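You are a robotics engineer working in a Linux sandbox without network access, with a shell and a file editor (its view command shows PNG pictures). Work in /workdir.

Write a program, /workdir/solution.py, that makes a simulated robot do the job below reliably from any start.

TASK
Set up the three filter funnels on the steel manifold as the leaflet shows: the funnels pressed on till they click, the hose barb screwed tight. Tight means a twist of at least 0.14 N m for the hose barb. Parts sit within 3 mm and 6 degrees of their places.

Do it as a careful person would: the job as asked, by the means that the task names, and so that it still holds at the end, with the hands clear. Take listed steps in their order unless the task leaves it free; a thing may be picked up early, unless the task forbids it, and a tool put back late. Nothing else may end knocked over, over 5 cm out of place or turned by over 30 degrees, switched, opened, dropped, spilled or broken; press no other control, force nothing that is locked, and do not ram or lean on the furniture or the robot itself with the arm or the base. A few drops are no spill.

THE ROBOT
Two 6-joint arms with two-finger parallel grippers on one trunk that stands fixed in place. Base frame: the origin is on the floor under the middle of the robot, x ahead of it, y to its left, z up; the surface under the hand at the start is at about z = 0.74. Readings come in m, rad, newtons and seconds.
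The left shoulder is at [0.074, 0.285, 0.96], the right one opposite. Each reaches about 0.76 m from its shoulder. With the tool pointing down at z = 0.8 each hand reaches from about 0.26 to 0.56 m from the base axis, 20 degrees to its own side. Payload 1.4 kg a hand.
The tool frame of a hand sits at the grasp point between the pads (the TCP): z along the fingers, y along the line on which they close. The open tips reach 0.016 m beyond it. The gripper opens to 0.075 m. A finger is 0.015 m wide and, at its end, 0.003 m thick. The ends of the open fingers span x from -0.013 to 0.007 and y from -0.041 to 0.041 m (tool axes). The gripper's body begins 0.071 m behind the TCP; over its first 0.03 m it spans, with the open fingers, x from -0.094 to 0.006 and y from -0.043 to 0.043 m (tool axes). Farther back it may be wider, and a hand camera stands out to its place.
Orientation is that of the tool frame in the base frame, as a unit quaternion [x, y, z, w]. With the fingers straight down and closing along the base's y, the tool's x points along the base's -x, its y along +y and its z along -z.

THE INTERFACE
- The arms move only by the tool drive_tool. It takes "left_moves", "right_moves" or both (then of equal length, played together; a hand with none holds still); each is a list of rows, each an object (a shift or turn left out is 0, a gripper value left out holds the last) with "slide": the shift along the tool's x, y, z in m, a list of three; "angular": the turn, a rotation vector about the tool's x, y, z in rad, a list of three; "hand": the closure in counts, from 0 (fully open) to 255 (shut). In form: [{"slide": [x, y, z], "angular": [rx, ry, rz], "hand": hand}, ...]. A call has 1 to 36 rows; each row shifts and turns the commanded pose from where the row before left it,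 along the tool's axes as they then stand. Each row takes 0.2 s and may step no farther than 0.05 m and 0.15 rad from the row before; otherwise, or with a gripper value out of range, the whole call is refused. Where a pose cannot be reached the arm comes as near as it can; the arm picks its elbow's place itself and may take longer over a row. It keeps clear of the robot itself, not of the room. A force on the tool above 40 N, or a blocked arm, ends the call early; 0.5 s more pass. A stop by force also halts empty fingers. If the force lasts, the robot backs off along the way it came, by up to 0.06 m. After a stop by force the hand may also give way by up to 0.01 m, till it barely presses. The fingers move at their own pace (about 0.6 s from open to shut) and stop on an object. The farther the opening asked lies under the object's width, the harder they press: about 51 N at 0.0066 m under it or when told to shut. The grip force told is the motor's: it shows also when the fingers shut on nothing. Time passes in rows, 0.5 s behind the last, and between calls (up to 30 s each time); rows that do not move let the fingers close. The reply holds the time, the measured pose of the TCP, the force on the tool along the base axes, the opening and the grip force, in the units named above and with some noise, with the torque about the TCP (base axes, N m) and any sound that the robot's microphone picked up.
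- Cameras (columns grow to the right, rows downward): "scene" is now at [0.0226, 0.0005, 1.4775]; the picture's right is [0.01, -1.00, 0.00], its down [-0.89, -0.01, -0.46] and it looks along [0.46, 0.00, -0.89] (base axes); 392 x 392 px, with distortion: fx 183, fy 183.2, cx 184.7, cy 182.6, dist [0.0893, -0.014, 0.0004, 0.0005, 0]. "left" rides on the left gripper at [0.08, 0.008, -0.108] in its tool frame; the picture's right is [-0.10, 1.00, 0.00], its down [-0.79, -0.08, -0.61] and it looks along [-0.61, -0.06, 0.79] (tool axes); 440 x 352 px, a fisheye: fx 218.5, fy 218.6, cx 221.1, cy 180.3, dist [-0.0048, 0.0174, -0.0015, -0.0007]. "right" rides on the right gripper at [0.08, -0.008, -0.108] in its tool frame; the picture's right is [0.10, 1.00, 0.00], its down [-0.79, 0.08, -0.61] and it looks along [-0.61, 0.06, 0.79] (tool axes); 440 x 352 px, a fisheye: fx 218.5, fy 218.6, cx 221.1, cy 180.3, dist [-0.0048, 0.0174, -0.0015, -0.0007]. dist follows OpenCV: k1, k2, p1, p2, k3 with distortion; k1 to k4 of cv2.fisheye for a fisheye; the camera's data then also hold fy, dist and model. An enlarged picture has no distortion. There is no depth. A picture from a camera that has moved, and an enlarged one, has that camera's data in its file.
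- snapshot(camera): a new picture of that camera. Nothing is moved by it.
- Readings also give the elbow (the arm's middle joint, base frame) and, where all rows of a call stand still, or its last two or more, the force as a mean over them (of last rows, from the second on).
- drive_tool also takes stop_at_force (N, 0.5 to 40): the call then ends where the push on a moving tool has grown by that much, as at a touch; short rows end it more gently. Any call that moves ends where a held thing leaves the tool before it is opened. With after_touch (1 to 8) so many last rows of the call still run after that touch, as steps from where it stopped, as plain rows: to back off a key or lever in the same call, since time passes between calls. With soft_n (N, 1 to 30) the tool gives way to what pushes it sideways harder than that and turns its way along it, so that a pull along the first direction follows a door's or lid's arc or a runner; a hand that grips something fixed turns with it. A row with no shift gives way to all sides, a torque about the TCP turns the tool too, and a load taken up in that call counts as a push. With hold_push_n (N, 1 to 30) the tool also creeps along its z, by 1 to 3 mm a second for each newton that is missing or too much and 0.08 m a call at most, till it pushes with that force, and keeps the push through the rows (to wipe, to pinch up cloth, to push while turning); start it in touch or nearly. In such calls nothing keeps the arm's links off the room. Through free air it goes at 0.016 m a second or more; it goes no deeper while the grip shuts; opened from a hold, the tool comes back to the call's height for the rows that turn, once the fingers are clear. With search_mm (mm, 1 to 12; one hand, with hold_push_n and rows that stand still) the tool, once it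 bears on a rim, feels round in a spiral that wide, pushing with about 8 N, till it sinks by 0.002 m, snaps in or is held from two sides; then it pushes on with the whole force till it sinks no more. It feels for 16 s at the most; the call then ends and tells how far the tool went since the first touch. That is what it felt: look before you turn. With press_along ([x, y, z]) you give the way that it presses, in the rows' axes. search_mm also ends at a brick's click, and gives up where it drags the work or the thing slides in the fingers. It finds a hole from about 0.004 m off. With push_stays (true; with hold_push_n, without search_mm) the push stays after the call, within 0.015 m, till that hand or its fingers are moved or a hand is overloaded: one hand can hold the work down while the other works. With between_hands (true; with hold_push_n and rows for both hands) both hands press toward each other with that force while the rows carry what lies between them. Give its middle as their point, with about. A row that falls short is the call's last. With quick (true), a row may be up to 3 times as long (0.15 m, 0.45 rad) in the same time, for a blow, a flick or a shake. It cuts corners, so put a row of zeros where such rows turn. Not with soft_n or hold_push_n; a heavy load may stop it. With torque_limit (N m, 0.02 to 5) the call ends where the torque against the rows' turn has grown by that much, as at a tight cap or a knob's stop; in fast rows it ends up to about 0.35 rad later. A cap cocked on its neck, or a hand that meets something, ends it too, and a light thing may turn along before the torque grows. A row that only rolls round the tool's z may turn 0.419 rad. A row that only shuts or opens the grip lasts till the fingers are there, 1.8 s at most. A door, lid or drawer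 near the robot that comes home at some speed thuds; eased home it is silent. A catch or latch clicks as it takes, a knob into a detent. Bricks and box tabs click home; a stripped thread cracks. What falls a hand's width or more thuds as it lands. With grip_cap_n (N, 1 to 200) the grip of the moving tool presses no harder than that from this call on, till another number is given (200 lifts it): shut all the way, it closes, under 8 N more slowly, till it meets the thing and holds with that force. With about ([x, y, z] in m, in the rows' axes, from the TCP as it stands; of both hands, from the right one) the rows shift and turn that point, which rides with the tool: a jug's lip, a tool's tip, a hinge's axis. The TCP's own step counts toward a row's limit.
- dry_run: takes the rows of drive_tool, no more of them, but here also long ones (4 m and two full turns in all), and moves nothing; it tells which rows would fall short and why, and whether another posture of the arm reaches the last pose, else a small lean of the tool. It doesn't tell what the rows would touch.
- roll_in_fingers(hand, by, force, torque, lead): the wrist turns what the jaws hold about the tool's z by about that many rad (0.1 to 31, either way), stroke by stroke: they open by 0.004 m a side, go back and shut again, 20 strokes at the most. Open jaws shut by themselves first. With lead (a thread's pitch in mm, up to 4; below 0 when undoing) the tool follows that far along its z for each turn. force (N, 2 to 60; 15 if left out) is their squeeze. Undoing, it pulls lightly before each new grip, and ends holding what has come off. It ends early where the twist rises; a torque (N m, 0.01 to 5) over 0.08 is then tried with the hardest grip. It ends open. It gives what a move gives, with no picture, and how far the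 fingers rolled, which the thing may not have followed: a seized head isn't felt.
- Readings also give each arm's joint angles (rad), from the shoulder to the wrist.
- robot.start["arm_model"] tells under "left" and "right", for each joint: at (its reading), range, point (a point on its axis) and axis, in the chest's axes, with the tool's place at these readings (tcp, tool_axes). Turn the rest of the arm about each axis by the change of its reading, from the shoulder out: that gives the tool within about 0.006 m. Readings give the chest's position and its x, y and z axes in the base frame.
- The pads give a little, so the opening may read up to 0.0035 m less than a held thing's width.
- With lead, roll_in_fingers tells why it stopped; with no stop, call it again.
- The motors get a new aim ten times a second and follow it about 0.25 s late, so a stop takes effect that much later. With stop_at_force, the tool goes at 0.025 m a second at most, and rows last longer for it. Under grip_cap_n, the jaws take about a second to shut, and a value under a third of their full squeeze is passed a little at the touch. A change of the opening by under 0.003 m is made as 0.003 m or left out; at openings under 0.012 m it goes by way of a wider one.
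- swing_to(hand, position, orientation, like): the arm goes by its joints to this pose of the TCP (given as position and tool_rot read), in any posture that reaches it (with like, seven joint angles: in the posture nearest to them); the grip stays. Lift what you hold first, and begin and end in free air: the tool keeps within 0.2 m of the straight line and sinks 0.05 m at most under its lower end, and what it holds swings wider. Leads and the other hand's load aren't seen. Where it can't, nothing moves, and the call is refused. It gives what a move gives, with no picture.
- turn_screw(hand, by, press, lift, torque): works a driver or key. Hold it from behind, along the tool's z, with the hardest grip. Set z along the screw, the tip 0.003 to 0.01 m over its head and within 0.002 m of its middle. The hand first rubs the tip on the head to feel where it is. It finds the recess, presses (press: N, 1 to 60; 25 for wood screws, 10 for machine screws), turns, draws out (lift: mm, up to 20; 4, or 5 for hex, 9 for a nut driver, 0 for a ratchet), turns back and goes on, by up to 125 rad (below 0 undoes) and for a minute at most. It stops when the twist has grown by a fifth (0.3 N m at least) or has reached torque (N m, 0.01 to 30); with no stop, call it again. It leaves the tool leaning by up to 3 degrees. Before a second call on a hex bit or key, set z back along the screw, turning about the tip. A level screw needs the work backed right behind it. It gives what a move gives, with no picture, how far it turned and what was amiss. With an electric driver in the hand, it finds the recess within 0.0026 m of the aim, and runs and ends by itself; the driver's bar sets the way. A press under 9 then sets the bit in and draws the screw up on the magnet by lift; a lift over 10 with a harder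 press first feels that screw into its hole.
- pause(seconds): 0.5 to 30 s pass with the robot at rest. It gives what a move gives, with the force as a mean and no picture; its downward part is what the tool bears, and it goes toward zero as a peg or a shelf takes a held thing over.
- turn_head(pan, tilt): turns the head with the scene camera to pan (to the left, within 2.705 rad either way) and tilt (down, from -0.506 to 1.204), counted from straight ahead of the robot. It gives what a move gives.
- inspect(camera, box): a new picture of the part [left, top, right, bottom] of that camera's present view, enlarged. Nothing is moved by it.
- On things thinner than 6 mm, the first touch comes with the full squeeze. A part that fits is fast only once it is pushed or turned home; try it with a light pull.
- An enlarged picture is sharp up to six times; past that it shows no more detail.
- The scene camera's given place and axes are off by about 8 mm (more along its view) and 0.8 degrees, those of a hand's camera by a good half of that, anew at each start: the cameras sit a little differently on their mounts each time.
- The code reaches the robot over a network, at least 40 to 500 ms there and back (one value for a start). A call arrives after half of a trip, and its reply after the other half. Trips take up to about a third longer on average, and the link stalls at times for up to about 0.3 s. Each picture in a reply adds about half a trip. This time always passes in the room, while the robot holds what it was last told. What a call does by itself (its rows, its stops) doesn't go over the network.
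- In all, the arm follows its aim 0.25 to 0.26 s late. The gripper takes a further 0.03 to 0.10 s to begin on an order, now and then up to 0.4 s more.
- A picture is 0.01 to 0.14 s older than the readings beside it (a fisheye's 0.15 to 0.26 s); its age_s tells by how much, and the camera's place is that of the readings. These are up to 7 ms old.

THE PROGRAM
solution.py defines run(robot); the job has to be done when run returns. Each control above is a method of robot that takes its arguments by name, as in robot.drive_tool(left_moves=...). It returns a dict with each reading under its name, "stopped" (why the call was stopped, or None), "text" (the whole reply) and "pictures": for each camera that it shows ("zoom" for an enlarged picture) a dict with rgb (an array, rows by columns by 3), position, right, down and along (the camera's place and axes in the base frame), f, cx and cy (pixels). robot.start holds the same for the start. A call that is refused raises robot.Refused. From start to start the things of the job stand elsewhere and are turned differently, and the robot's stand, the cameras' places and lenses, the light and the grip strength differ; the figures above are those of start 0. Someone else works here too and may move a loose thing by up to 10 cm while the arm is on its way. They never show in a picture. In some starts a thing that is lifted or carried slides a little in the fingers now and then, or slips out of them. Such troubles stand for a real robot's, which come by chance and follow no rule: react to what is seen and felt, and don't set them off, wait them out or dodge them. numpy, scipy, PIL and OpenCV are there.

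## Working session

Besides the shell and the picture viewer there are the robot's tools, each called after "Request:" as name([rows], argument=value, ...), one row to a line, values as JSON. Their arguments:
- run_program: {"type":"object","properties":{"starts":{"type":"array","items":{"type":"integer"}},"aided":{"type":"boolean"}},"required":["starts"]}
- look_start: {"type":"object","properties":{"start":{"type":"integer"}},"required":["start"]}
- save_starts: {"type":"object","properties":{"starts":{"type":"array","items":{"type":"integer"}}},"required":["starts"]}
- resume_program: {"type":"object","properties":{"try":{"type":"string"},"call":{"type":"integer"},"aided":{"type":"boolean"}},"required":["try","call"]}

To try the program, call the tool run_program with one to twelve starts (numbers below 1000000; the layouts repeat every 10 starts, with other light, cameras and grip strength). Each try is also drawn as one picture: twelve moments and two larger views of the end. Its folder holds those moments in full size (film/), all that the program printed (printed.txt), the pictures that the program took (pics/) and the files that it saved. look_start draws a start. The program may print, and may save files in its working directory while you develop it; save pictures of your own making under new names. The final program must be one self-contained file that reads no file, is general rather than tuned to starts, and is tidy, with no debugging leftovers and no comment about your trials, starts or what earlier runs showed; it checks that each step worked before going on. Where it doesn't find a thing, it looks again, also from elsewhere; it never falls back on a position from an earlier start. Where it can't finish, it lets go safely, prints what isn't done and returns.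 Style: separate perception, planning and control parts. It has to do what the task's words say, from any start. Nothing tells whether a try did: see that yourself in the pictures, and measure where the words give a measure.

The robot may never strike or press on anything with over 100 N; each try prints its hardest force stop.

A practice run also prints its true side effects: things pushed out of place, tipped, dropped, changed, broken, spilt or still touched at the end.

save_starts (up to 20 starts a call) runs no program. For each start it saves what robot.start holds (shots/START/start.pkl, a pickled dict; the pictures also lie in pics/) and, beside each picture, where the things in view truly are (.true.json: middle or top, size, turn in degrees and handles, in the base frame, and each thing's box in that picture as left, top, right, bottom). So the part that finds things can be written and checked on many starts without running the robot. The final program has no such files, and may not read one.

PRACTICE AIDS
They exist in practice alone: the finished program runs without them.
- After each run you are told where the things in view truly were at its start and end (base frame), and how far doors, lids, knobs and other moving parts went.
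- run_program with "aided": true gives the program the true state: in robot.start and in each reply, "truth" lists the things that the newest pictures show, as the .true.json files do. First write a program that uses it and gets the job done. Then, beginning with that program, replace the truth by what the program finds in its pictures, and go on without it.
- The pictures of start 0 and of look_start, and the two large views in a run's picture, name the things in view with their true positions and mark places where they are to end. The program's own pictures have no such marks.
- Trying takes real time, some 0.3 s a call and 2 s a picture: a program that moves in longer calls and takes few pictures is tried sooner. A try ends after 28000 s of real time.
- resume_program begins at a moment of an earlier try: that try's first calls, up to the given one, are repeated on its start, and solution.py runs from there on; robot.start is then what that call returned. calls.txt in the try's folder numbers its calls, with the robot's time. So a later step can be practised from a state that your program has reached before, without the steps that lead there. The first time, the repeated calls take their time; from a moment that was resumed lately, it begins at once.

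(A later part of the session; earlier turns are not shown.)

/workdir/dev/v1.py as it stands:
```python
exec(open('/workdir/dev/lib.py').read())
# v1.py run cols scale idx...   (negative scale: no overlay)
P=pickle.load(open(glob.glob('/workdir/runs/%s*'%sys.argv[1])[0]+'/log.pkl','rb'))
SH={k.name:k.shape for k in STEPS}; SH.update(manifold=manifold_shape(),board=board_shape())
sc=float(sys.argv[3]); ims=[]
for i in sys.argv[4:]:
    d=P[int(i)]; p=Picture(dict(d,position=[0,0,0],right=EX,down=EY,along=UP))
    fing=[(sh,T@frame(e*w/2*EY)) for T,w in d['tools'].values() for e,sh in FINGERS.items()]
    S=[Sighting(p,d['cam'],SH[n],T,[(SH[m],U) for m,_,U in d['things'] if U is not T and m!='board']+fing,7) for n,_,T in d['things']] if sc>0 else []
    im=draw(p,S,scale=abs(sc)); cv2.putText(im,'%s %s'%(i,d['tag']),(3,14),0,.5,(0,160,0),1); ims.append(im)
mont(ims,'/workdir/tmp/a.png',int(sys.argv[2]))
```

```bash
cd /workdir; sed -n '/^filter funnel/,$p' runs/012_start4/printed.txt | grep -v 'look.*\(grip\|turned\)' | cut -c1-170
```

```text
filter funnel right 54.0 True t 105.3
  look 16 hover  | q0.69 [-1.3  0.5  0.4][0.3 0.6]
  at grasp [-0.4 -0.3  1.0]
  width 0.0529 28.2
  look 17 lifted  | q0.60 [-0.1 -1.2  2.1][ 0.2 -0.5]
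  look 18 above  | q0.88 [-0.1  0.2  0.2][-0.0  0.0] | q0.83 [-0.0  0.1 -0.0][-0.1 -0.1] | q0.83 [-0.1  0.1 -0.1][-0.0 -0.0] | q0.63 [-1.9 -0.7 -0.7][-0.8  1.3]
  look 19 near  | q0.89 [-0.6  0.2 -0.1][0.0 0.1] | q0.83 [-0.0  0.0 -0.2][-0.0 -0.2] | q0.89 [-0.0 -0.0 -0.1][ 0.1 -0.0] | q0.60 [-0.2 -0.0 -0.0][-0.1  0.2]
   near off [ 3.0 -1.1 21.5] tilt [-0.2  0.6] F [ 0.9 -0.5 -0.1] w 52.9  
   mouth off [-0.5 -1.8 11.1] tilt [-0.2  0.3] F [ 0.8 -0.0  0.2] w 52.9  
   F1 off [-4.1 -2.6  3.9] tilt [0.6 0.4] F [ 0.3 -0.3  0.3] w 52.9  
   F2 off [-1.7 -1.4  1.9] tilt [-0.0  0.1] F [-1.1 -1.2  4.2] w 52.9  
   F4 off [-1.9 -2.0  1.1] tilt [-0.3  0.1] F [-2.5 -1.5  6.7] w 52.9  
   F7 off [-1.8 -2.2 -0.2] tilt [-0.4  0.2] F [-3.3 -1.9 10.3] w 52.9  
   F11 off [-2.0 -1.8 -1.2] tilt [-0.6  0.5] F [-4.8 -2.8 15.4] w 52.9  
   F15 off [-2.9 -3.3 -3.8] tilt [-0.4  0.9] F [-6.3 -2.7 20.4] w 53.3  {'heard': 'snap'}
   F20 off [ -5.6  -5.6 -10.3] tilt [0.3 1.4] F [-6.4 -2.6 24.2] w 53.3  
   F26 off [ -4.0  -5.2 -13.3] tilt [-0.6  1.2] F [-9.0 -3.7 30.2] w 53.3  
   ease off [ 5.6  0.9 -0.4] tilt [-3.0 -0.1] F [-2.2 -0.5  3.6] w 52.9  
  look 21 in  | q0.85 [-0.9 -0.8 -0.9][-0.1  0.1] | q0.23 [ 0.0  0.2 -0.1][-0.1 -0.1] | q0.65 [-3.3  1.1  2.9][0.9 6.6]
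   seen off [2.5 1.1 2.9] tilt [3.2 1.4] F [-2.2 -0.5  3.6] w 52.9  
  look 22 left  | q0.88 [0.3 0.0 0.4][-0.0 -0.1] | q0.77 [-0.0  0.1  0.0][-0.1  0.0] | q0.59 [-0.4  0.1 -0.8][-0.9 -1.4]
   end off [1.3 0.9 1.1] tilt [1.7 1.7] F [-0.2  0.0  0.0] w 67.0  
funnel lid right 40.0 True t 148.9
  look 23 hover  | q0.77 [-1.0 -1.0  1.2][-1.8  1.0]
confirm True 0.8217000521715822
  at grasp [-0.3  0.7 -1.3]
  width 0.0148 26.2
  look 24 lifted  | q0.68 [-0.2 -0.3  1.2][ 1.0 -0.5]
  look 25 above  | q0.79 [-0.0  0.3  0.4][ 0.0 -0.0] | q0.72 [ 0.0  0.2 -0.1][ 0.2 -1.1] | q0.63 [-0.0 -0.2  0.1][-0.0  0.0]
  look 26 near  | q0.83 [-0.0  0.3  0.1][ 0.0 -0.0] | q0.71 [-0.1 -0.2 -0.2][ 0.0 -0.4] | q0.65 [ 0.0 -0.0  0.0][-0.0 -0.1]
   near off [ 0.6 -1.1 14.0] tilt [-0.3  0.2] F [0.3 0.0 0.1] w 14.8  
   mouth off [-0.0 -0.9  1.8] tilt [ 0.1 -0.0] F [ 0.2 -0.0  0.4] w 14.8  
   F1 off [ 0.8 -0.8 -0.1] tilt [-0.0 -0.2] F [-0.2 -0.0  1.7] w 14.8  
   F2 off [ 0.6 -0.7 -0.4] tilt [-0.0 -0.2] F [-0.7 -0.1  4.4] w 14.8  
   F4 off [ 0.4 -1.0 -1.0] tilt [ 0.1 -0.1] F [-0.8 -0.6  6.8] w 14.8  
   F7 off [ 0.2 -1.3 -1.5] tilt [-0.0 -0.2] F [-1.3 -0.3 10.4] w 14.8  
   ease off [ 1.0 -0.5 -0.0] tilt [-0.2 -0.6] F [-0.5 -0.2  1.0] w 14.8  
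  look 28 in  | q0.81 [-0.4  0.4  0.0][0.0 0.0] | q0.82 [-0.3 -0.0  0.2][ 0.3 -0.1] | q0.65 [-0.0 -0.4  0.1][-0.3 -0.1]
   seen off [ 1.0 -1.1 -0.1] tilt [-0.3 -0.2] F [-0.5 -0.2  1.0] w 14.8  
  look 29 left  | q0.76 [0.3 0.0 0.1][ 0.0 -0.0] | q0.86 [ 0.0 -0.0 -0.0][ 0.1 -0.2] | q0.72 [-1.0 -0.3  0.1][-0.6 -0.1]
   end off [ 0.1 -1.0  0.1] tilt [-0.1  0.2] F [0.1 0.2 0.3] w 28.9  
hose barb left -72.0 False t 26.7
  look 30 hover  | q0.82 [-1.5 -0.2  0.2][1.2 0.8]
  at grasp [0.5 0.6 1.3]
  width 0.0248 26.8
  look 31 lifted  | q0.84 [-0.3 -0.1 -0.1][-0.4 -0.0]
  look 32 above  | q0.84 [ 0.0 -0.0 -0.1][ 0.0 -0.2]
  look 33 near  | q0.85 [-0.1 -0.0  0.1][ 0.1 -0.0]
   near off [-5.5  0.3  1.0] tilt [-0.3 -0.3] F [ 0.1  0.0 -0.1] w 24.8  
   mouth off [-0.2  0.1  0.3] tilt [-0.4 -0.2] F [-1.4  0.3  9.8] w 24.8  
   ease off [-0.3  0.4  0.5] tilt [-0.4 -0.3] F [-0.6  0.5  1.4] w 24.8  
  look 35 in  | q0.83 [-0.1 -0.0  0.1][-0.0  0.0]
   seen off [-0.6  0.2  0.3] tilt [-0.3 -0.2] F [-0.6  0.5  1.4] w 24.8  
  look 36 left  | q0.83 [-0.9 -0.1  0.6][-0.0  1.4]
   end off [-0.9  0.3  0.8] tilt [ 0.9 -0.3] F [ 0.2 -0.7  0.0] w 38.9  
hose barb right 54.0 True t 186.9
  look 37 hover  | q0.69 [-0.2  1.1  0.6][ 0.1 -0.7]
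  at grasp [-0.1  0.6 20.5]
  width 0.0 32.0
  look 38 lifted  | q0.75 [ 0.6 -4.8 -3.5][0.2 0.6]
sweep 67.5
  look 39 above  | q0.70 [-0.3  0.3  0.2][ 0.0 -0.1] | q0.44 [ 0.5 -0.7 -2.7][ 1.6 -1.5]
  look 40 near  | q0.83 [-0.5  0.8  0.9][-0.0  0.1] | q0.60 [-1.1 -0.3 -1.7][-0.7  0.4]
   near off [-0.3 -2.6 11.2] tilt [-0.5  0.5] F [-1.0 -0.1  0.8] w 0.0  
   mouth off [ 1.3 -1.0  8.4] tilt [-0.1 -0.1] F [-0.3  0.1  0.2] w 0.0  
   F1 off [-0.3 -1.0  4.4] tilt [ 0.3 -0.0] F [-1.1  0.1  0.1] w 0.0  
   F2 off [-1.3 -2.1 -2.7] tilt [0.4 0.5] F [-0.6 -0.1  0.2] w 0.0  
   F4 off [ -3.9  -5.5 -19.4] tilt [0.6 1.9] F [0.3 0.1 0.5] w 0.0  
   M 0.03 -0.01 off [-18.4  -6.8 -37.1] tilt [4.4 1.2] F [ 0.7  0.0 -0.5] w 0.0  
   z -19.2
  look 43 free  | q0.84 [-0.7  0.5  0.3][-0.1  0.2] | q0.46 [ 0.3 -2.1 -3.2][-1.5 -4.0]
   free off [  0.4  -0.7 -19.7] tilt [-0.3  0.1] F [ 0.2 -0.5  0.7] w 35.9  
   M 0.00 0.04 off [-18.7  -9.4 -42.5] tilt [4.5 1.4] F [ 0.3 -0.4 -0.9] w 0.0  
   z -26.8
  look 46 free  | q0.80 [-1.6  0.8  0.6][0.1 0.1] | q0.57 [ 0.0 -2.3  2.6][ 0.7 -0.8]
   free off [  3.3  -0.8 -24.5] tilt [ 0.4 -0.6] F [-0.9 -0.6 -0.2] w 35.9  
   M 0.00 0.02 off [-20.2  -8.7 -42.7] tilt [4.8 1.4] F [ 0.6  0.1 -0.5] w 0.0  
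   z -27.7
  look 49 free  | q0.77 [-1.1  0.2 -0.9][0.1 0.1] | q0.56 [-1.2 -1.9  3.7][2.3 1.7]
   free off [  2.7  -1.5 -23.9] tilt [1.9 2.0] F [-0.8  0.3  0.3] w 35.9  
   M 0.04 0.03 off [-19.3  -8.6 -44.1] tilt [4.8 1.6] F [ 0.4  0.2 -0.9] w 0.0  
   z -26.5
   M 0.03 -0.04 off [-20.5  -9.3 -45.2] tilt [4.7 1.6] F [ 0.8  0.2 -0.8] w 0.0  
   z -28.5
   M 0.02 0.02 off [-20.4  -8.8 -47.7] tilt [4.5 1.5] F [ 0.2  0.1 -0.7] w 0.0  
   z -30.2
   M 0.04 -0.02 off [-18.9  -9.0 -46.4] tilt [4.6 1.1] F [ 0.7 -0.0 -0.5] w 0.0  
   z -32.3
   M 0.04 0.01 off [-20.3  -9.0 -52.4] tilt [4.7 1.3] F [ 0.1 -0.1 -0.7] w 0.0  
   z -37.2
   M 0.05 0.03 off [-15.5  -6.7 -54.0] tilt [3.8 0.7] F [ 0.4 -0.1  0.2] w 0.0  
   z -43.4
   M 0.01 0.02 off [ -5.3  -3.2 -51.8] tilt [1.0 0.2] F [ 0.8 -0.2  2.3] w 0.0  
   z -51.0
   M -0.03 0.09 off [  0.8 -13.9 -52.0] tilt [-0.0  1.6] F [-1.5 -3.0  5.2] w 0.0  
   z -52.1
   M 0.01 0.06 off [  1.8 -13.6 -52.4] tilt [0.1 1.5] F [-0.3 -2.3  3.9] w 0.0  
   z -51.9
   M 0.02 0.03 off [ -1.0  -5.7 -52.8] tilt [0.1 0.3] F [ 0.6 -0.6  2.4] w 0.0  
   z -52.3
   M 0.03 0.05 off [ -1.4  -5.0 -52.7] tilt [0.2 0.3] F [ 0.4 -0.6  3.7] w 0.0  
   z -52.1
   M 0.07 0.04 off [  0.7  -9.4 -52.6] tilt [-0.3  0.9] F [-1.4 -2.1  4.9] w 0.0  
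   z -52.1
   M 0.07 0.03 off [  0.1  -6.1 -52.8] tilt [-0.3  0.3] F [-1.9 -1.9  6.2] w 0.0  
   z -52.2
   M 0.04 0.05 off [  3.6 -11.5 -52.4] tilt [-0.6  1.0] F [ 0.2 -2.3  3.8] w 0.0  
   z -52.0
   M 0.04 0.04 off [ -0.5  -2.7 -52.2] tilt [-0.3  0.5] F [-0.1 -0.3  3.6] w 0.0  
   z -51.5
   M -0.01 0.03 off [  1.0  -5.2 -52.5] tilt [-0.3  0.5] F [-0.8 -1.1  4.5] w 0.0  
   z -52.0
   M 0.05 0.03 off [ -1.6  -0.4 -52.5] tilt [-0.1 -0.1] F [ 0.1 -0.1  3.9] w 0.0  
   z -51.9
   M 0.06 0.03 off [ -0.8  -0.5 -52.3] tilt [-0.5 -0.1] F [0.8 0.1 2.6] w 0.0  
   z -51.7
   M -0.01 0.03 off [  1.3  -1.4 -52.2] tilt [-0.5  0.0] F [ 0.3 -0.1  2.7] w 0.0  
   z -51.8
   ease off [  1.3   3.3 -52.4] tilt [-0.5 -0.6] F [-0.7 -0.2  0.6] w 0.0  
  look 89 in  | q0.60 [ 0.1 -0.1 -0.2][0.0 0.1] | q0.22 [ 0.4 -2.8  5.3][-0.7 -0.3]
   seen off [  1.3   3.3 -52.4] tilt [-0.5 -0.6] F [-0.7 -0.2  0.6] w 0.0  
  look 90 left  | q0.56 [0.5 0.2 0.5][-0.0 -0.2] | q0.09 [-0.0  0.1 -0.0][ 0.0 -0.0]
   end off [  0.8   3.6 -52.3] tilt [-0.3 -0.7] F [ 0.7 -0.4  0.0] w 14.1  
                                                                                                                                                                          
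```

```bash
cd /workdir
awk 'NR>=150 && NR<=166' runs/012_start4/calls.txt | cut -c1-220; python3 dev/v1.py 012 4 1 19 21 22 24 26 29 31 36 37 38
```

```text
150 221.9 s drive_tool
151 223.9 s drive_tool
152 224.1 s snapshot
153 224.3 s inspect
154 225.8 s drive_tool
155 228.4 s drive_tool
156 229.8 s drive_tool
157 229.9 s inspect
158 236.7 s drive_tool
159 236.8 s snapshot
160 237.2 s inspect
161 239.1 s drive_tool
162 239.2 s inspect
163 239.4 s inspect
164 241.1 s drive_tool
165 242.5 s drive_tool
166 244.0 s drive_tool
```

View /workdir/tmp/a.png

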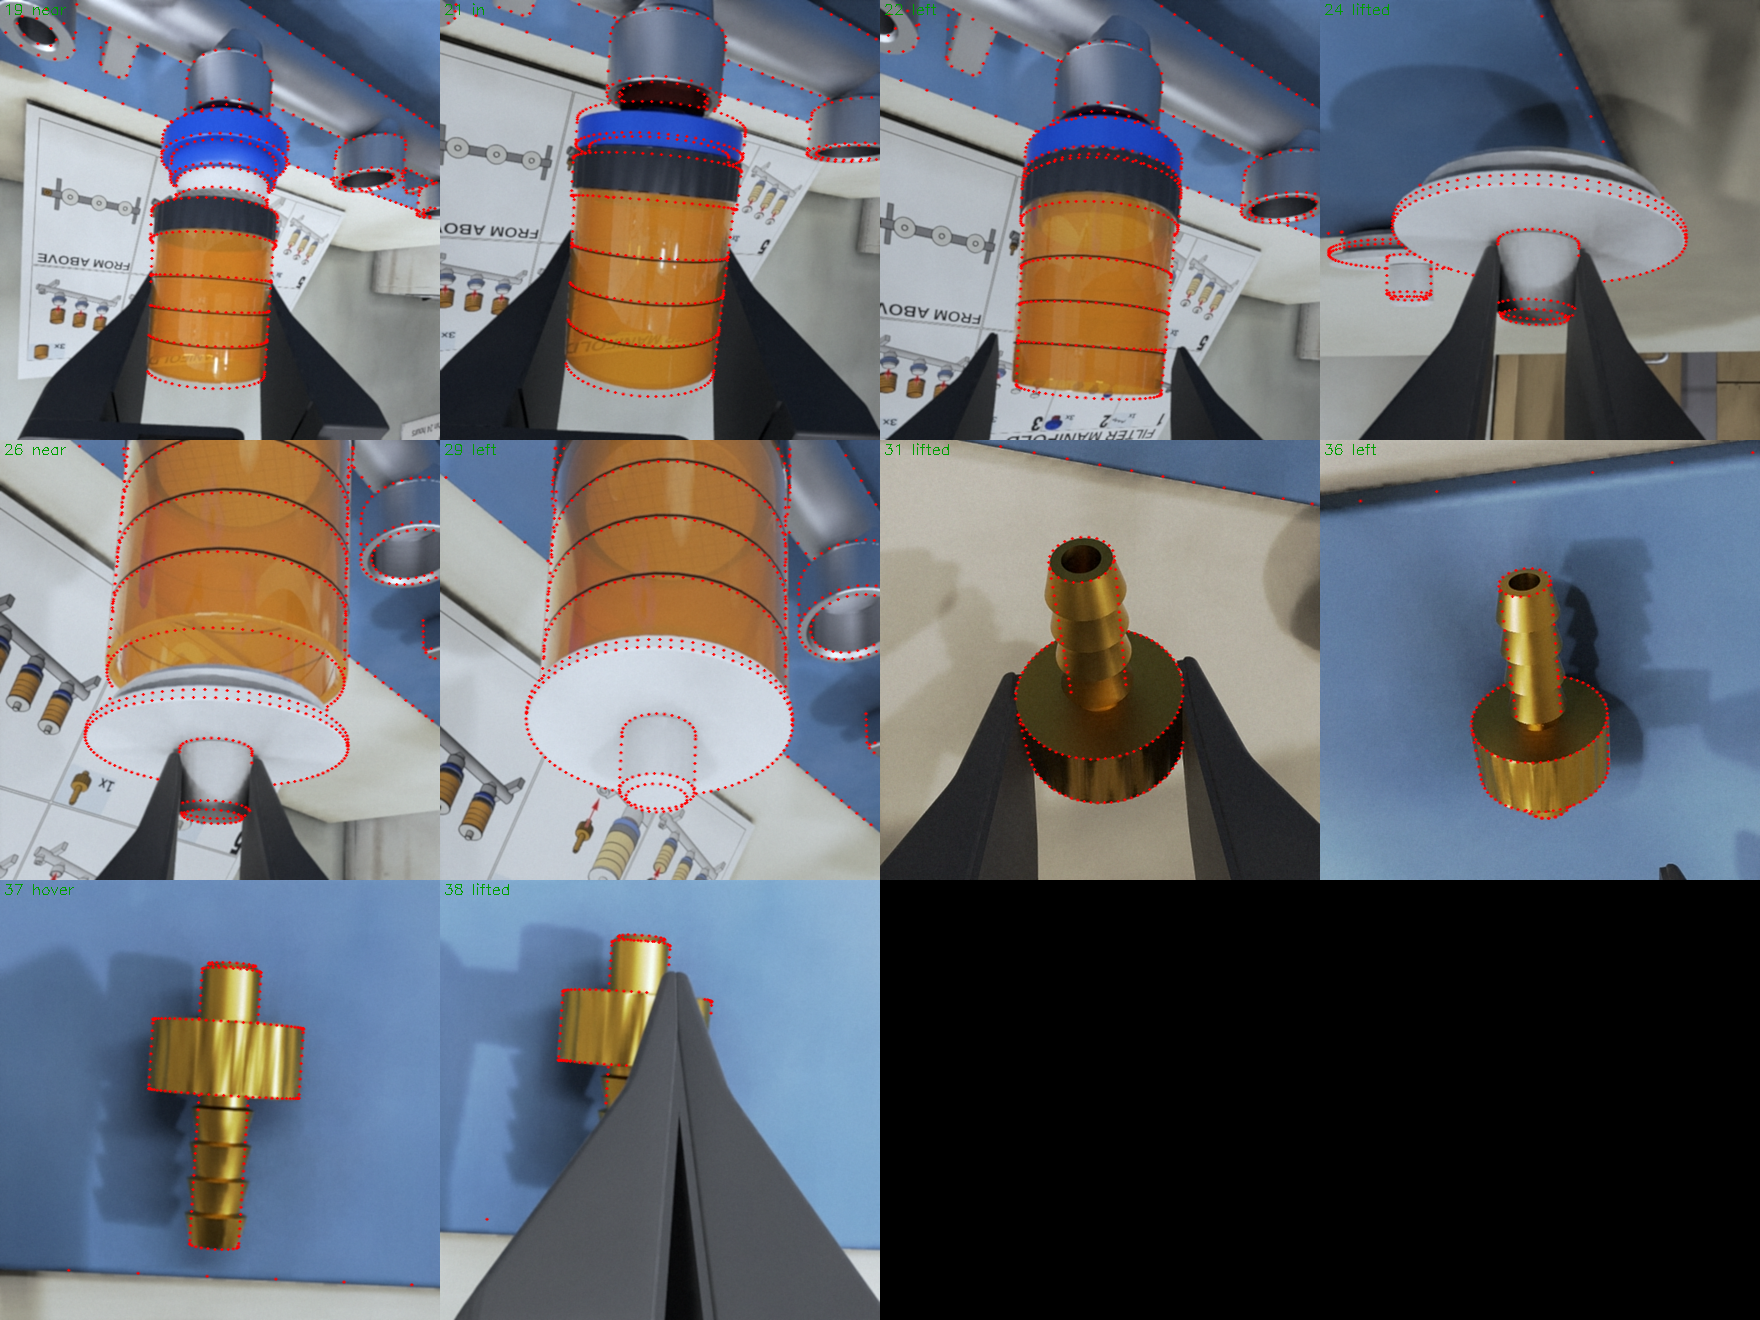

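```bash
cd /workdir && ls && wc -l src/*.py dev/*.py && cat src/a_geom.py src/b_models.py
```

```text
build.py
dev
mont.py
pics
runs
shots
solution.py
src
start0
tmp
   247 src/a_geom.py
   173 src/b_models.py
   355 src/d_pic.py
   193 src/e_world.py
    54 src/e_zeyes.py
   167 src/f_plan.py
    59 src/g_ctrl.py
    18 dev/e1.py
    20 dev/e2.py
    27 dev/e3.py
    15 dev/e4.py
    21 dev/e5.py
    15 dev/e6.py
   112 dev/e7.py
   117 dev/kin.py
    29 dev/lib.py
    20 dev/m1.py
    12 dev/m10.py
    44 dev/m11.py
    93 dev/m2.py
    13 dev/m3.py
    19 dev/m4.py
    53 dev/m5.py
    22 dev/m6.py
    21 dev/m7.py
    27 dev/m8.py
     8 dev/m9.py
   238 dev/old_geom.py
    12 dev/p1.py
    18 dev/p2.py
    27 dev/t1.py
    30 dev/t2.py
    45 dev/t3.py
    17 dev/t4.py
    18 dev/t5.py
    11 dev/v1.py
  2370 total
"""Sets up three filter funnels and a hose barb on a steel manifold."""
import itertools

import cv2
import numpy as np
from scipy.spatial import ConvexHull
from scipy.spatial.transform import Rotation

# ----------------------------------------------------------------------------
# Geometry
# ----------------------------------------------------------------------------
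MM = 0.001
DEG = np.pi / 180
EX, EY, UP = np.eye(3)
norm = np.linalg.norm


def unit(v):
    v = np.asarray(v, float)
    return v / (norm(v, axis=-1, keepdims=True) + 1e-12)


def rot(w):
    return cv2.Rodrigues(np.asarray(w, float))[0]


def rotvec(R):
    w = 0.5 * np.array([R[2, 1] - R[1, 2], R[0, 2] - R[2, 0], R[1, 0] - R[0, 1]])
    sin, cos = norm(w), 0.5 * (R[0, 0] + R[1, 1] + R[2, 2] - 1)
    if cos < -0.9:
        return Rotation.from_matrix(R).as_rotvec()
    return w * (np.arctan2(sin, cos) / sin if sin > 1e-9 else 1.0)


def frame(p=(0, 0, 0), R=np.eye(3)):
    T = np.eye(4)
    T[:3, :3], T[:3, 3] = R, p
    return T


def inv(T):
    return frame(-T[:3, 3] @ T[:3, :3], T[:3, :3].T)


def carry(T, points):
    return np.asarray(points) @ T[:3, :3].T + T[:3, 3]


def twist(x):
    """The frame made by the shift x[:3] and the rotation vector x[3:]."""
    return frame(x[:3], rot(x[3:]))


def untwist(T):
    return np.concatenate([T[:3, 3], rotvec(T[:3, :3])])


def shifted(T, d):
    T = np.array(T)
    T[..., :3, 3] += d
    return T


def turned(T, w, about):
    """T turned by the rotation vector w round a point."""
    R = rot(w)
    return frame(about + R @ (T[:3, 3] - about), R @ T[:3, :3])


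def swing(a, b):
    """The least rotation vector that takes direction a to direction b."""
    w = np.cross(a, b)
    if norm(w) < 1e-9:
        w = np.cross(a, EX if abs(a[0]) < 0.9 else EY)
    return unit(w) * angle(a, b)


def angle(a, b):
    return np.arctan2(norm(np.cross(a, b)), np.dot(a, b))


def axis_frame(p, axis):
    return frame(p, rot(swing(UP, axis)))


def heading(yaw):
    return np.array([np.cos(yaw), np.sin(yaw), 0.0])


def level(v):
    return np.array([v[0], v[1], 0.0])


def wrap(a):
    return (a + np.pi) % (2 * np.pi) - np.pi


def ramp(x, low, high):
    return np.clip((x - low) / (high - low), 0, 1)


def adjoint(T):
    """The matrix that takes a twist in T's own axes to a twist in the outer frame."""
    A = np.zeros((6, 6))
    A[:3, :3] = A[3:, 3:] = T[:3, :3]
    A[:3, 3:] = np.cross(T[:3, 3], T[:3, :3].T).T
    return A


def spin(axis, angles):
    """Frames turned about one coordinate axis (0, 1 or 2), one for each angle."""
    i, j = (axis + 1) % 3, (axis + 2) % 3
    T = np.zeros(np.shape(angles) + (4, 4))
    T[..., axis, axis] = T[..., 3, 3] = 1
    T[..., i, i] = T[..., j, j] = np.cos(angles)
    T[..., j, i] = np.sin(angles)
    T[..., i, j] = -T[..., j, i]
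    return T


def between(A, B, shares):
    """Frames on the straight way from A to B."""
    w = rotvec(A[:3, :3].T @ B[:3, :3])
    return np.array([frame(A[:3, 3] + s * (B - A)[:3, 3], A[:3, :3] @ rot(s * w)) for s in shares])


def pierce(cylinder, eye, points, grow):
    """The share of the way from eye to each point at which it enters a cylinder; 1 if it doesn't."""
    at, z0, z1, r = cylinder
    e, d = (eye - at[:3, 3]) @ at[:3, :3], (points - eye) @ at[:3, :3] + 1e-12
    a, b = d[:, 0] ** 2 + d[:, 1] ** 2, d[:, :2] @ e[:2]
    disc = b * b - a * (e[:2] @ e[:2] - (r + grow) ** 2)
    root = np.sqrt(np.maximum(disc, 0))
    t0, t1 = (z0 - grow - e[2]) / d[:, 2], (z1 + grow - e[2]) / d[:, 2]
    enter = np.maximum(np.maximum((-b - root) / a, np.minimum(t0, t1)), 0)
    leave = np.minimum(np.minimum((-b + root) / a, np.maximum(t0, t1)), 1)
    return np.where(enter < leave, enter, 1.0)


def unscreened(eye, points, screens):
    """Which points eye sees past all the screens, given as shapes with their poses."""
    seen = np.ones(len(points), bool)
    for shape, pose in screens:
        back = inv(pose)
        seen[seen] = ~shape.hides(carry(back, eye), carry(back, points[seen]), -0.15 * MM)
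    return seen


class Shape:
    """A body of cylinders and convex blocks, with the edges that a camera sees on it.

    It is built in mm and answers in m.
    """

    def __init__(self):
        self.cylinders, self.blocks, self.rings, self.lines = [], [], [], []
        self.skin = np.zeros((0, 3))

    def _cover(self, points):
        self.skin = np.unique(np.vstack([self.skin, points]).round(6), axis=0)
        self.low, self.high = self.skin.min(0), self.skin.max(0)
        self.middle = (self.low + self.high) / 2
        self.reach = norm(self.skin - self.middle, axis=1).max()

    def ring(self, z, r, at=np.eye(4)):
        self.rings.append((at, z * MM, r * MM))
        return self

    def polyline(self, points):
        self.lines += list(zip(np.array(points[:-1]) * MM, np.array(points[1:]) * MM))
        self._cover(np.array(points) * MM)
        return self

    def cylinder(self, z0, z1, r, at=np.eye(4), bevel=(0, 0), ends=(True, True)):
        """Adds a cylinder along the z axis of `at`; `ends` tells which rims show as edges."""
        self.cylinders.append((at, (z0 + bevel[0]) * MM, (z1 - bevel[1]) * MM, r * MM))
        for z, cut, inward, drawn in zip((z0, z1), bevel, (1, -1), ends):
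            if drawn:
                self.ring(z + inward * cut, r, at)
            if drawn and cut:
                self.ring(z, r - cut, at)
        around = spin(2, np.linspace(0, 2 * np.pi, 16 if r > 12 else 8, endpoint=False))[:, :3, 0]
        heights = np.linspace(z0, z1, 2 + int((z1 - z0) / 20))
        self._cover(carry(at, np.vstack([r * around + z * UP for z in heights]) * MM))
        return self

    def block(self, corners, spacing=20):
        """Adds the convex hull of the corners; the skin gets points along its edges."""
        corners = np.array(corners) * MM
        hull = ConvexHull(corners)
        self.blocks.append(np.unique(hull.equations.round(7), axis=0))
        sides = {tuple(sorted(pair)) for face in hull.simplices for pair in itertools.combinations(face, 2)}
        for a, b in corners[np.array(sorted(sides))]:
            corners = np.vstack([corners, np.linspace(a, b, 2 + int(norm(b - a) / (spacing * MM)))[1:-1]])
        self._cover(corners)
        return self

    def box(self, low, high, uprights=True, spacing=20):
        (x0, y0, z0), (x1, y1, z1) = low, high
        outline = [(x0, y0), (x1, y0), (x1, y1), (x0, y1)]
        self.polyline([(x, y, z1) for x, y in outline + outline[:1]])
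        for x, y in outline if uprights else []:
            self.polyline([(x, y, z0), (x, y, z1)])
        return self.block(list(itertools.product(*zip(low, high))), spacing)

    def edges(self, eye, step):
        """Points and tangents on the creases and on the outline, as far as eye sees them."""
        points, tangents, lines = [], [], list(self.lines)
        for at, z, r in self.rings:
            a = np.linspace(0, 2 * np.pi, int(np.clip(2 * np.pi * r / step, 8, 90)), endpoint=False)
            c, s = np.cos(a)[:, None], np.sin(a)[:, None]
            points.append(at[:3, 3] + z * at[:3, 2] + r * (c * at[:3, 0] + s * at[:3, 1]))
            tangents.append(c * at[:3, 1] - s * at[:3, 0])
        for at, z0, z1, r in self.cylinders:
            e = (eye - at[:3, 3]) @ at[:3, :3]
            d = max(np.hypot(e[0], e[1]), r)
            for a in np.arctan2(e[1], e[0]) + np.arccos(r / d) * np.array([-1, 1]) if d > 1.05 * r else []:
                lines.append(carry(at, r * heading(a) + np.outer([z0, z1], UP)))
        for a, b in lines:
            n = int(np.clip(norm(np.cross(b - a, unit(a + b - 2 * eye))) / step, 1, 60))
            points.append(a + (np.arange(n)[:, None] + 0.5) / n * (b - a))
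            tangents.append(np.tile(unit(b - a), (n, 1)))
        points, tangents = np.vstack(points), np.vstack(tangents)
        seen = ~self.hides(eye, points, -0.15 * MM)
        return points[seen], tangents[seen]

    def hides(self, eye, points, grow):
        """Which points lie behind this body, grown by `grow`, as seen from eye."""
        hidden = np.zeros(len(points), bool)
        for cylinder in self.cylinders:
            hidden |= pierce(cylinder, eye, points, grow) < 1
        for planes in self.blocks:
            rate = (points - eye) @ planes[:, :3].T + 1e-12
            t = (grow - planes[:, 3] - planes[:, :3] @ eye) / rate
            hidden |= np.where(rate < 0, t, 0).max(1, initial=0) < np.where(rate > 0, t, 1).min(1, initial=1)
        return hidden

    def distance(self, points):
        """A lower bound on each point's signed distance from the body."""
        best = np.full(len(points), np.inf)
        for planes in self.blocks:
            best = np.minimum(best, (planes[:, :3] @ points.T + planes[:, 3:]).max(0))
        for at, z0, z1, r in self.cylinders:
            p = (points - at[:3, 3]) @ at[:3, :3]
            a, b = np.hypot(p[:, 0], p[:, 1]) - r, np.maximum(z0 - p[:, 2], p[:, 2] - z1)
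            best = np.minimum(best, np.where(np.minimum(a, b) > 0, np.hypot(a, b), np.maximum(a, b)))
        return best


# ----------------------------------------------------------------------------
# Models of the kit and of the robot
# ----------------------------------------------------------------------------
SIDES = {"left": 1, "right": -1}
TABLE_HEIGHT, BOARD_THICKNESS = 0.74, 8 * MM
CUPS, PORT = (-100 * MM, 0.0, 100 * MM), -172 * MM
LEAFLET = 0.2   # from the board's middle to the leaflet's foot
HOLDERS = ((-105.1, -60), (-105.1, 40.1), (-105.1, 140.2), (-30, 325.3))


class Grip:
    """A way to hold a round part: across it at some height, with the fingers pitched against its axis.

    `pad` is the spot on the pads that meets the part; the fingertips keep between the heights `span`.
    """

    def __init__(self, pitch, height, width, pad, span=(-99, 99), cost=0.0):
        self.pitch, self.width, self.cost = pitch * DEG, width * MM, cost
        turn = spin(1, np.pi + self.pitch)
        tips = height + (np.array([(6.3, 0, 15.6), (-5, 0, 15.6)]) - pad) @ turn[:3, 2]
        height += max(span[0] - tips.min(), 0) if abs(pitch) < 90 else min(span[1] - tips.max(), 0)
        self.local = shifted(turn, (pad - height * turn[:3, 2]) * MM)   # the part's pose in the tool frame


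def grips(pitches, *args, **options):
    return [Grip(pitch, *args, **options) for pitch in pitches]


class Kind:
    """One sort of part. All are round; z runs from the foot up the axis."""

    def __init__(self, name, shape, paint, rests, stands, holds, seat, depth, push, places=CUPS):
        self.name, self.shape, self.grips = name, shape, holds
        self.height, self.radius = shape.high[2], shape.high[0]
        self.paint = paint                  # the colour of each cylinder
        self.rests = np.array(rests) * DEG  # tilts at which it can lie still
        self.stands = self.rests[:stands]   # those in which the robot may put it down
        self.places = places                # where along the manifold one of them belongs
        self.seat = seat * MM               # height of its foot in the finished manifold
        self.depth = depth * MM             # how far it goes into its seat
        self.push = push                    # newtons that bring it home


BASE = Kind("filter base",
            Shape().cylinder(0, 27, 13.45, bevel=(2, 0), ends=(True, False)).cylinder(26.8, 34.6, 27)
            .cylinder(34.6, 43, 22.7).ring(43, 5.4),
            ("dark", "blue", "blue"), (0, 62, 180), 1, grips(range(-50, 76, 5), 31, 54, (0, 0, 7)), 43, 17, 10)
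SUPPORT = Kind("filter support",
               Shape().cylinder(0, 11.7, 5, ends=(True, False)).cylinder(11.7, 19, 20),
               ("white", "white"), (0, 35, 180, 90), 1, grips(range(-35, 66, 5), 15.3, 40, (0, 0, 9), (12, 17)), 74, 12, 6)
FUNNEL = Kind("filter funnel",
              Shape().cylinder(0, 12.1, 28).cylinder(12.1, 70, 27, ends=(False, True)).ring(28, 27.1).ring(41, 27.1).ring(54, 27.1),
              ("dark", "amber"), (91, 0, 180), 2, grips(range(-120, 121, 6), 42, 54, (-3, 0, 0)) + grips(range(-96, 97, 6), 54, 54, (0, 0, 7), cost=0.6), 78, 15, 25)
LID = Kind("funnel lid",
           Shape().cylinder(0, 8.5, 24, ends=(False, False)).cylinder(8.5, 10, 28.5)
           .cylinder(10, 25, 8, bevel=(0, 1.5)),
           ("white", "white", "white"), (0, 18, 144, 180), 1, grips(range(-25, 66, 5), 19, 16, (0, 0, 9), (13, 99)), 142, 6, 6)
BARB = Kind("hose barb",
            Shape().cylinder(0, 10.1, 5, bevel=(1, 0), ends=(True, False)).cylinder(10.1, 21.9, 12.8)
            .cylinder(21.9, 48, 4.2, ends=(False, True)),
            ("amber", "amber", "amber"), (90, 108, 52, 0), 1, grips(range(-120, 121, 6), 16, 26, (0, 0, 9)), 44, 10, 5, (PORT,))
STEPS = (BASE, SUPPORT, FUNNEL, LID, BARB)


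def board_shape():
    shape = Shape().box((-165, -380, -8), (165, 380, 0), uprights=False, spacing=60)
    for x, y in HOLDERS:
        shape.box((x - 12.6, y - 12.6, 0), (x + 12.6, y + 12.6, 13)).ring(13, 5.4, frame([x * MM, y * MM, 0]))
    return shape


def manifold_shape():
    shape = Shape().cylinder(-189, 160, 13, axis_frame([0, 0, 26 * MM], EY))
    for y in (-140, 145):
        shape.box((-55, y - 6.5, 0), (55, y + 6.5, 21.7))
    for y in CUPS:
        shape.cylinder(42.3, 60, 18.4, frame(y * EY)).ring(60, 14.4, frame(y * EY))
    return shape.cylinder(36, 54, 11, frame(PORT * EY), ends=(False, True)).ring(54, 5.4, frame(PORT * EY))


def finger_shape(side):
    """One finger in the tool frame, with its pad at y = 0."""
    cuts = [(15.6, -5, 3), (-11, -28, 7), (-37, -56, 17), (-50, -92, 23), (-66, -94, 23)]
    slices = [[(x, side * y, z) for x in (6.3, back) for y in (0, thick)] for z, back, thick in cuts]
    shape = Shape()
    for a, b, spacing in zip(slices, slices[1:], (6, 14, 30, 40)):
        shape.block(a + b, spacing)
    return shape


def finger_outline(width):
    """The outline of both fingers as the hand's own camera sees it."""
    line = np.array([(6.7, 22.3, -48.1), (6.6, 9.4, -17.3), (6.3, 7.4, -11.3), (6.3, 2.6, 15.6), (5.4, 0.2, 15.6),
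                     (-4.8, 0.1, 15.5), (-16.3, 0, 2.3), (-29.7, 0.9, -12.9), (-54, 2.5, -36.7)])
    line[:, 1] += width / MM / 2
    return Shape().polyline(line).polyline(line * (1, -1, 1))


FINGERS = {side: finger_shape(side) for side in (1, -1)}
PALM = (Shape().box((-94, -44, -92), (6, 44, -64), spacing=30)
        .cylinder(-200, -92, 32, frame([-44 * MM, 0, 0]))
        .box((-15, -13, -128), (75, 13, -110), spacing=30).box((68, -22, -135), (105, 22, -99)))
LIMB = Shape().cylinder(-40, 300, 55)
FULL_OPENING = 75 * MM


def hand_corners(width):
    """The points of the hand that come nearest to a table."""
    half = width / MM / 2
    corners = np.array([(6.3, half + 3, 15.6), (-5, half + 3, 15.6), (-92, half + 23, -50), (105, 22, -99)])
    return np.vstack([corners, corners * (1, -1, 1)]) * MM


class Arm:
    """Kinematics of one arm. Its joints: swivel, shoulder, elbow, wrist, side tilt and roll."""

    STIFFNESS = np.array([75, 75, 75, 11, 11, 11])   # N m / rad
    LEAST_ELBOW_BEND = 0.2

    def __init__(self, model, chest):
        used = [j for j, axis in enumerate(model["axis"]) if norm(axis) > 0.5]
        points, axes = np.array(model["point"])[used] + chest, unit(np.array(model["axis"])[used])
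        tool = frame(model["tcp"] + chest, Rotation.from_matrix(np.transpose(model["tool_axes"])).as_matrix())
        wrist = points[5] + axes[5] * ((points[4] - points[5]) @ axes[5])
        self.base = level(points[0]) + points[1, 2] * UP
        self.offset = norm(points[1] - self.base)
        self.links = norm([points[2] - points[1], points[3] - points[2], wrist - points[3]], axis=1)
        self.tcp = (tool[:3, 3] - wrist) @ tool[:3, :3]
        q = self.joints(tool)
        sense = np.sign((self.screws(q)[3:].T * axes).sum(1))
        room = np.array(model["range"])[used] - np.array(model["at"])[used, None]
        self.limits = np.sort(q[:, None] + sense[:, None] * room)
        self.limits[2, 0] = self.LEAST_ELBOW_BEND

    def joints(self, T):
        """Joint angles for tool poses; beyond reach, the elbow comes out straight."""
        wrist = T[..., :3, 3] - T[..., :3, :3] @ self.tcp - self.base
        swivel = np.arctan2(wrist[..., 1], wrist[..., 0])
        R = spin(2, -swivel) @ T
        pitch = np.arctan2(R[..., 0, 2], R[..., 2, 2]) % (2 * np.pi)
        tilt, roll = np.arcsin(np.clip(-R[..., 1, 2], -1, 1)), np.arctan2(R[..., 1, 0], R[..., 1, 1])
        upper, fore, last = self.links
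        out = np.hypot(wrist[..., 0], wrist[..., 1]) - self.offset - last * np.sin(pitch)
        up = wrist[..., 2] - last * np.cos(pitch)
        elbow = np.arccos(np.clip((out ** 2 + up ** 2 - upper ** 2 - fore ** 2) / (2 * upper * fore), -1, 1))
        shoulder = np.arctan2(out, up) - np.arctan2(fore * np.sin(elbow), upper + fore * np.cos(elbow))
        return np.stack([swivel, shoulder, elbow, pitch - shoulder - elbow, tilt, roll], -1)

    def knuckles(self, q):
        """The shoulder, the elbow and the two wrist points."""
        lean = np.cumsum(q[..., 1:4], -1)
        out = self.offset + np.insert(np.cumsum(self.links * np.sin(lean), -1), 0, 0, -1)
        up = np.insert(np.cumsum(self.links * np.cos(lean), -1), 0, 0, -1)
        return self.base + np.stack([out * np.cos(q[..., :1]), out * np.sin(q[..., :1]), up], -1)

    def pose(self, q):
        T = spin(2, q[..., 0]) @ spin(1, q[..., 1:4].sum(-1)) @ spin(0, q[..., 4]) @ spin(2, q[..., 5])
        T[..., :3, 3] = self.knuckles(q)[..., 3, :] + T[..., :3, :3] @ self.tcp
        return T

    def screws(self, q):
        """The twist of the tool in the base frame per turn of each joint, as columns."""
        across = heading(q[0] + np.pi / 2)
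        side = (spin(2, q[0]) @ spin(1, q[1:4].sum()))[:3, 0]
        axes = np.array([UP, across, across, across, side, self.pose(q)[:3, 2]])
        points = np.vstack([self.base, self.knuckles(q)[[0, 1, 2, 3, 3]]])
        return np.vstack([np.cross(points, axes).T, axes.T])

    def room(self, q):
        """How far the nearest joint is from its limit."""
        return np.minimum(q - self.limits[:, 0], self.limits[:, 1] - q).min(-1)
```

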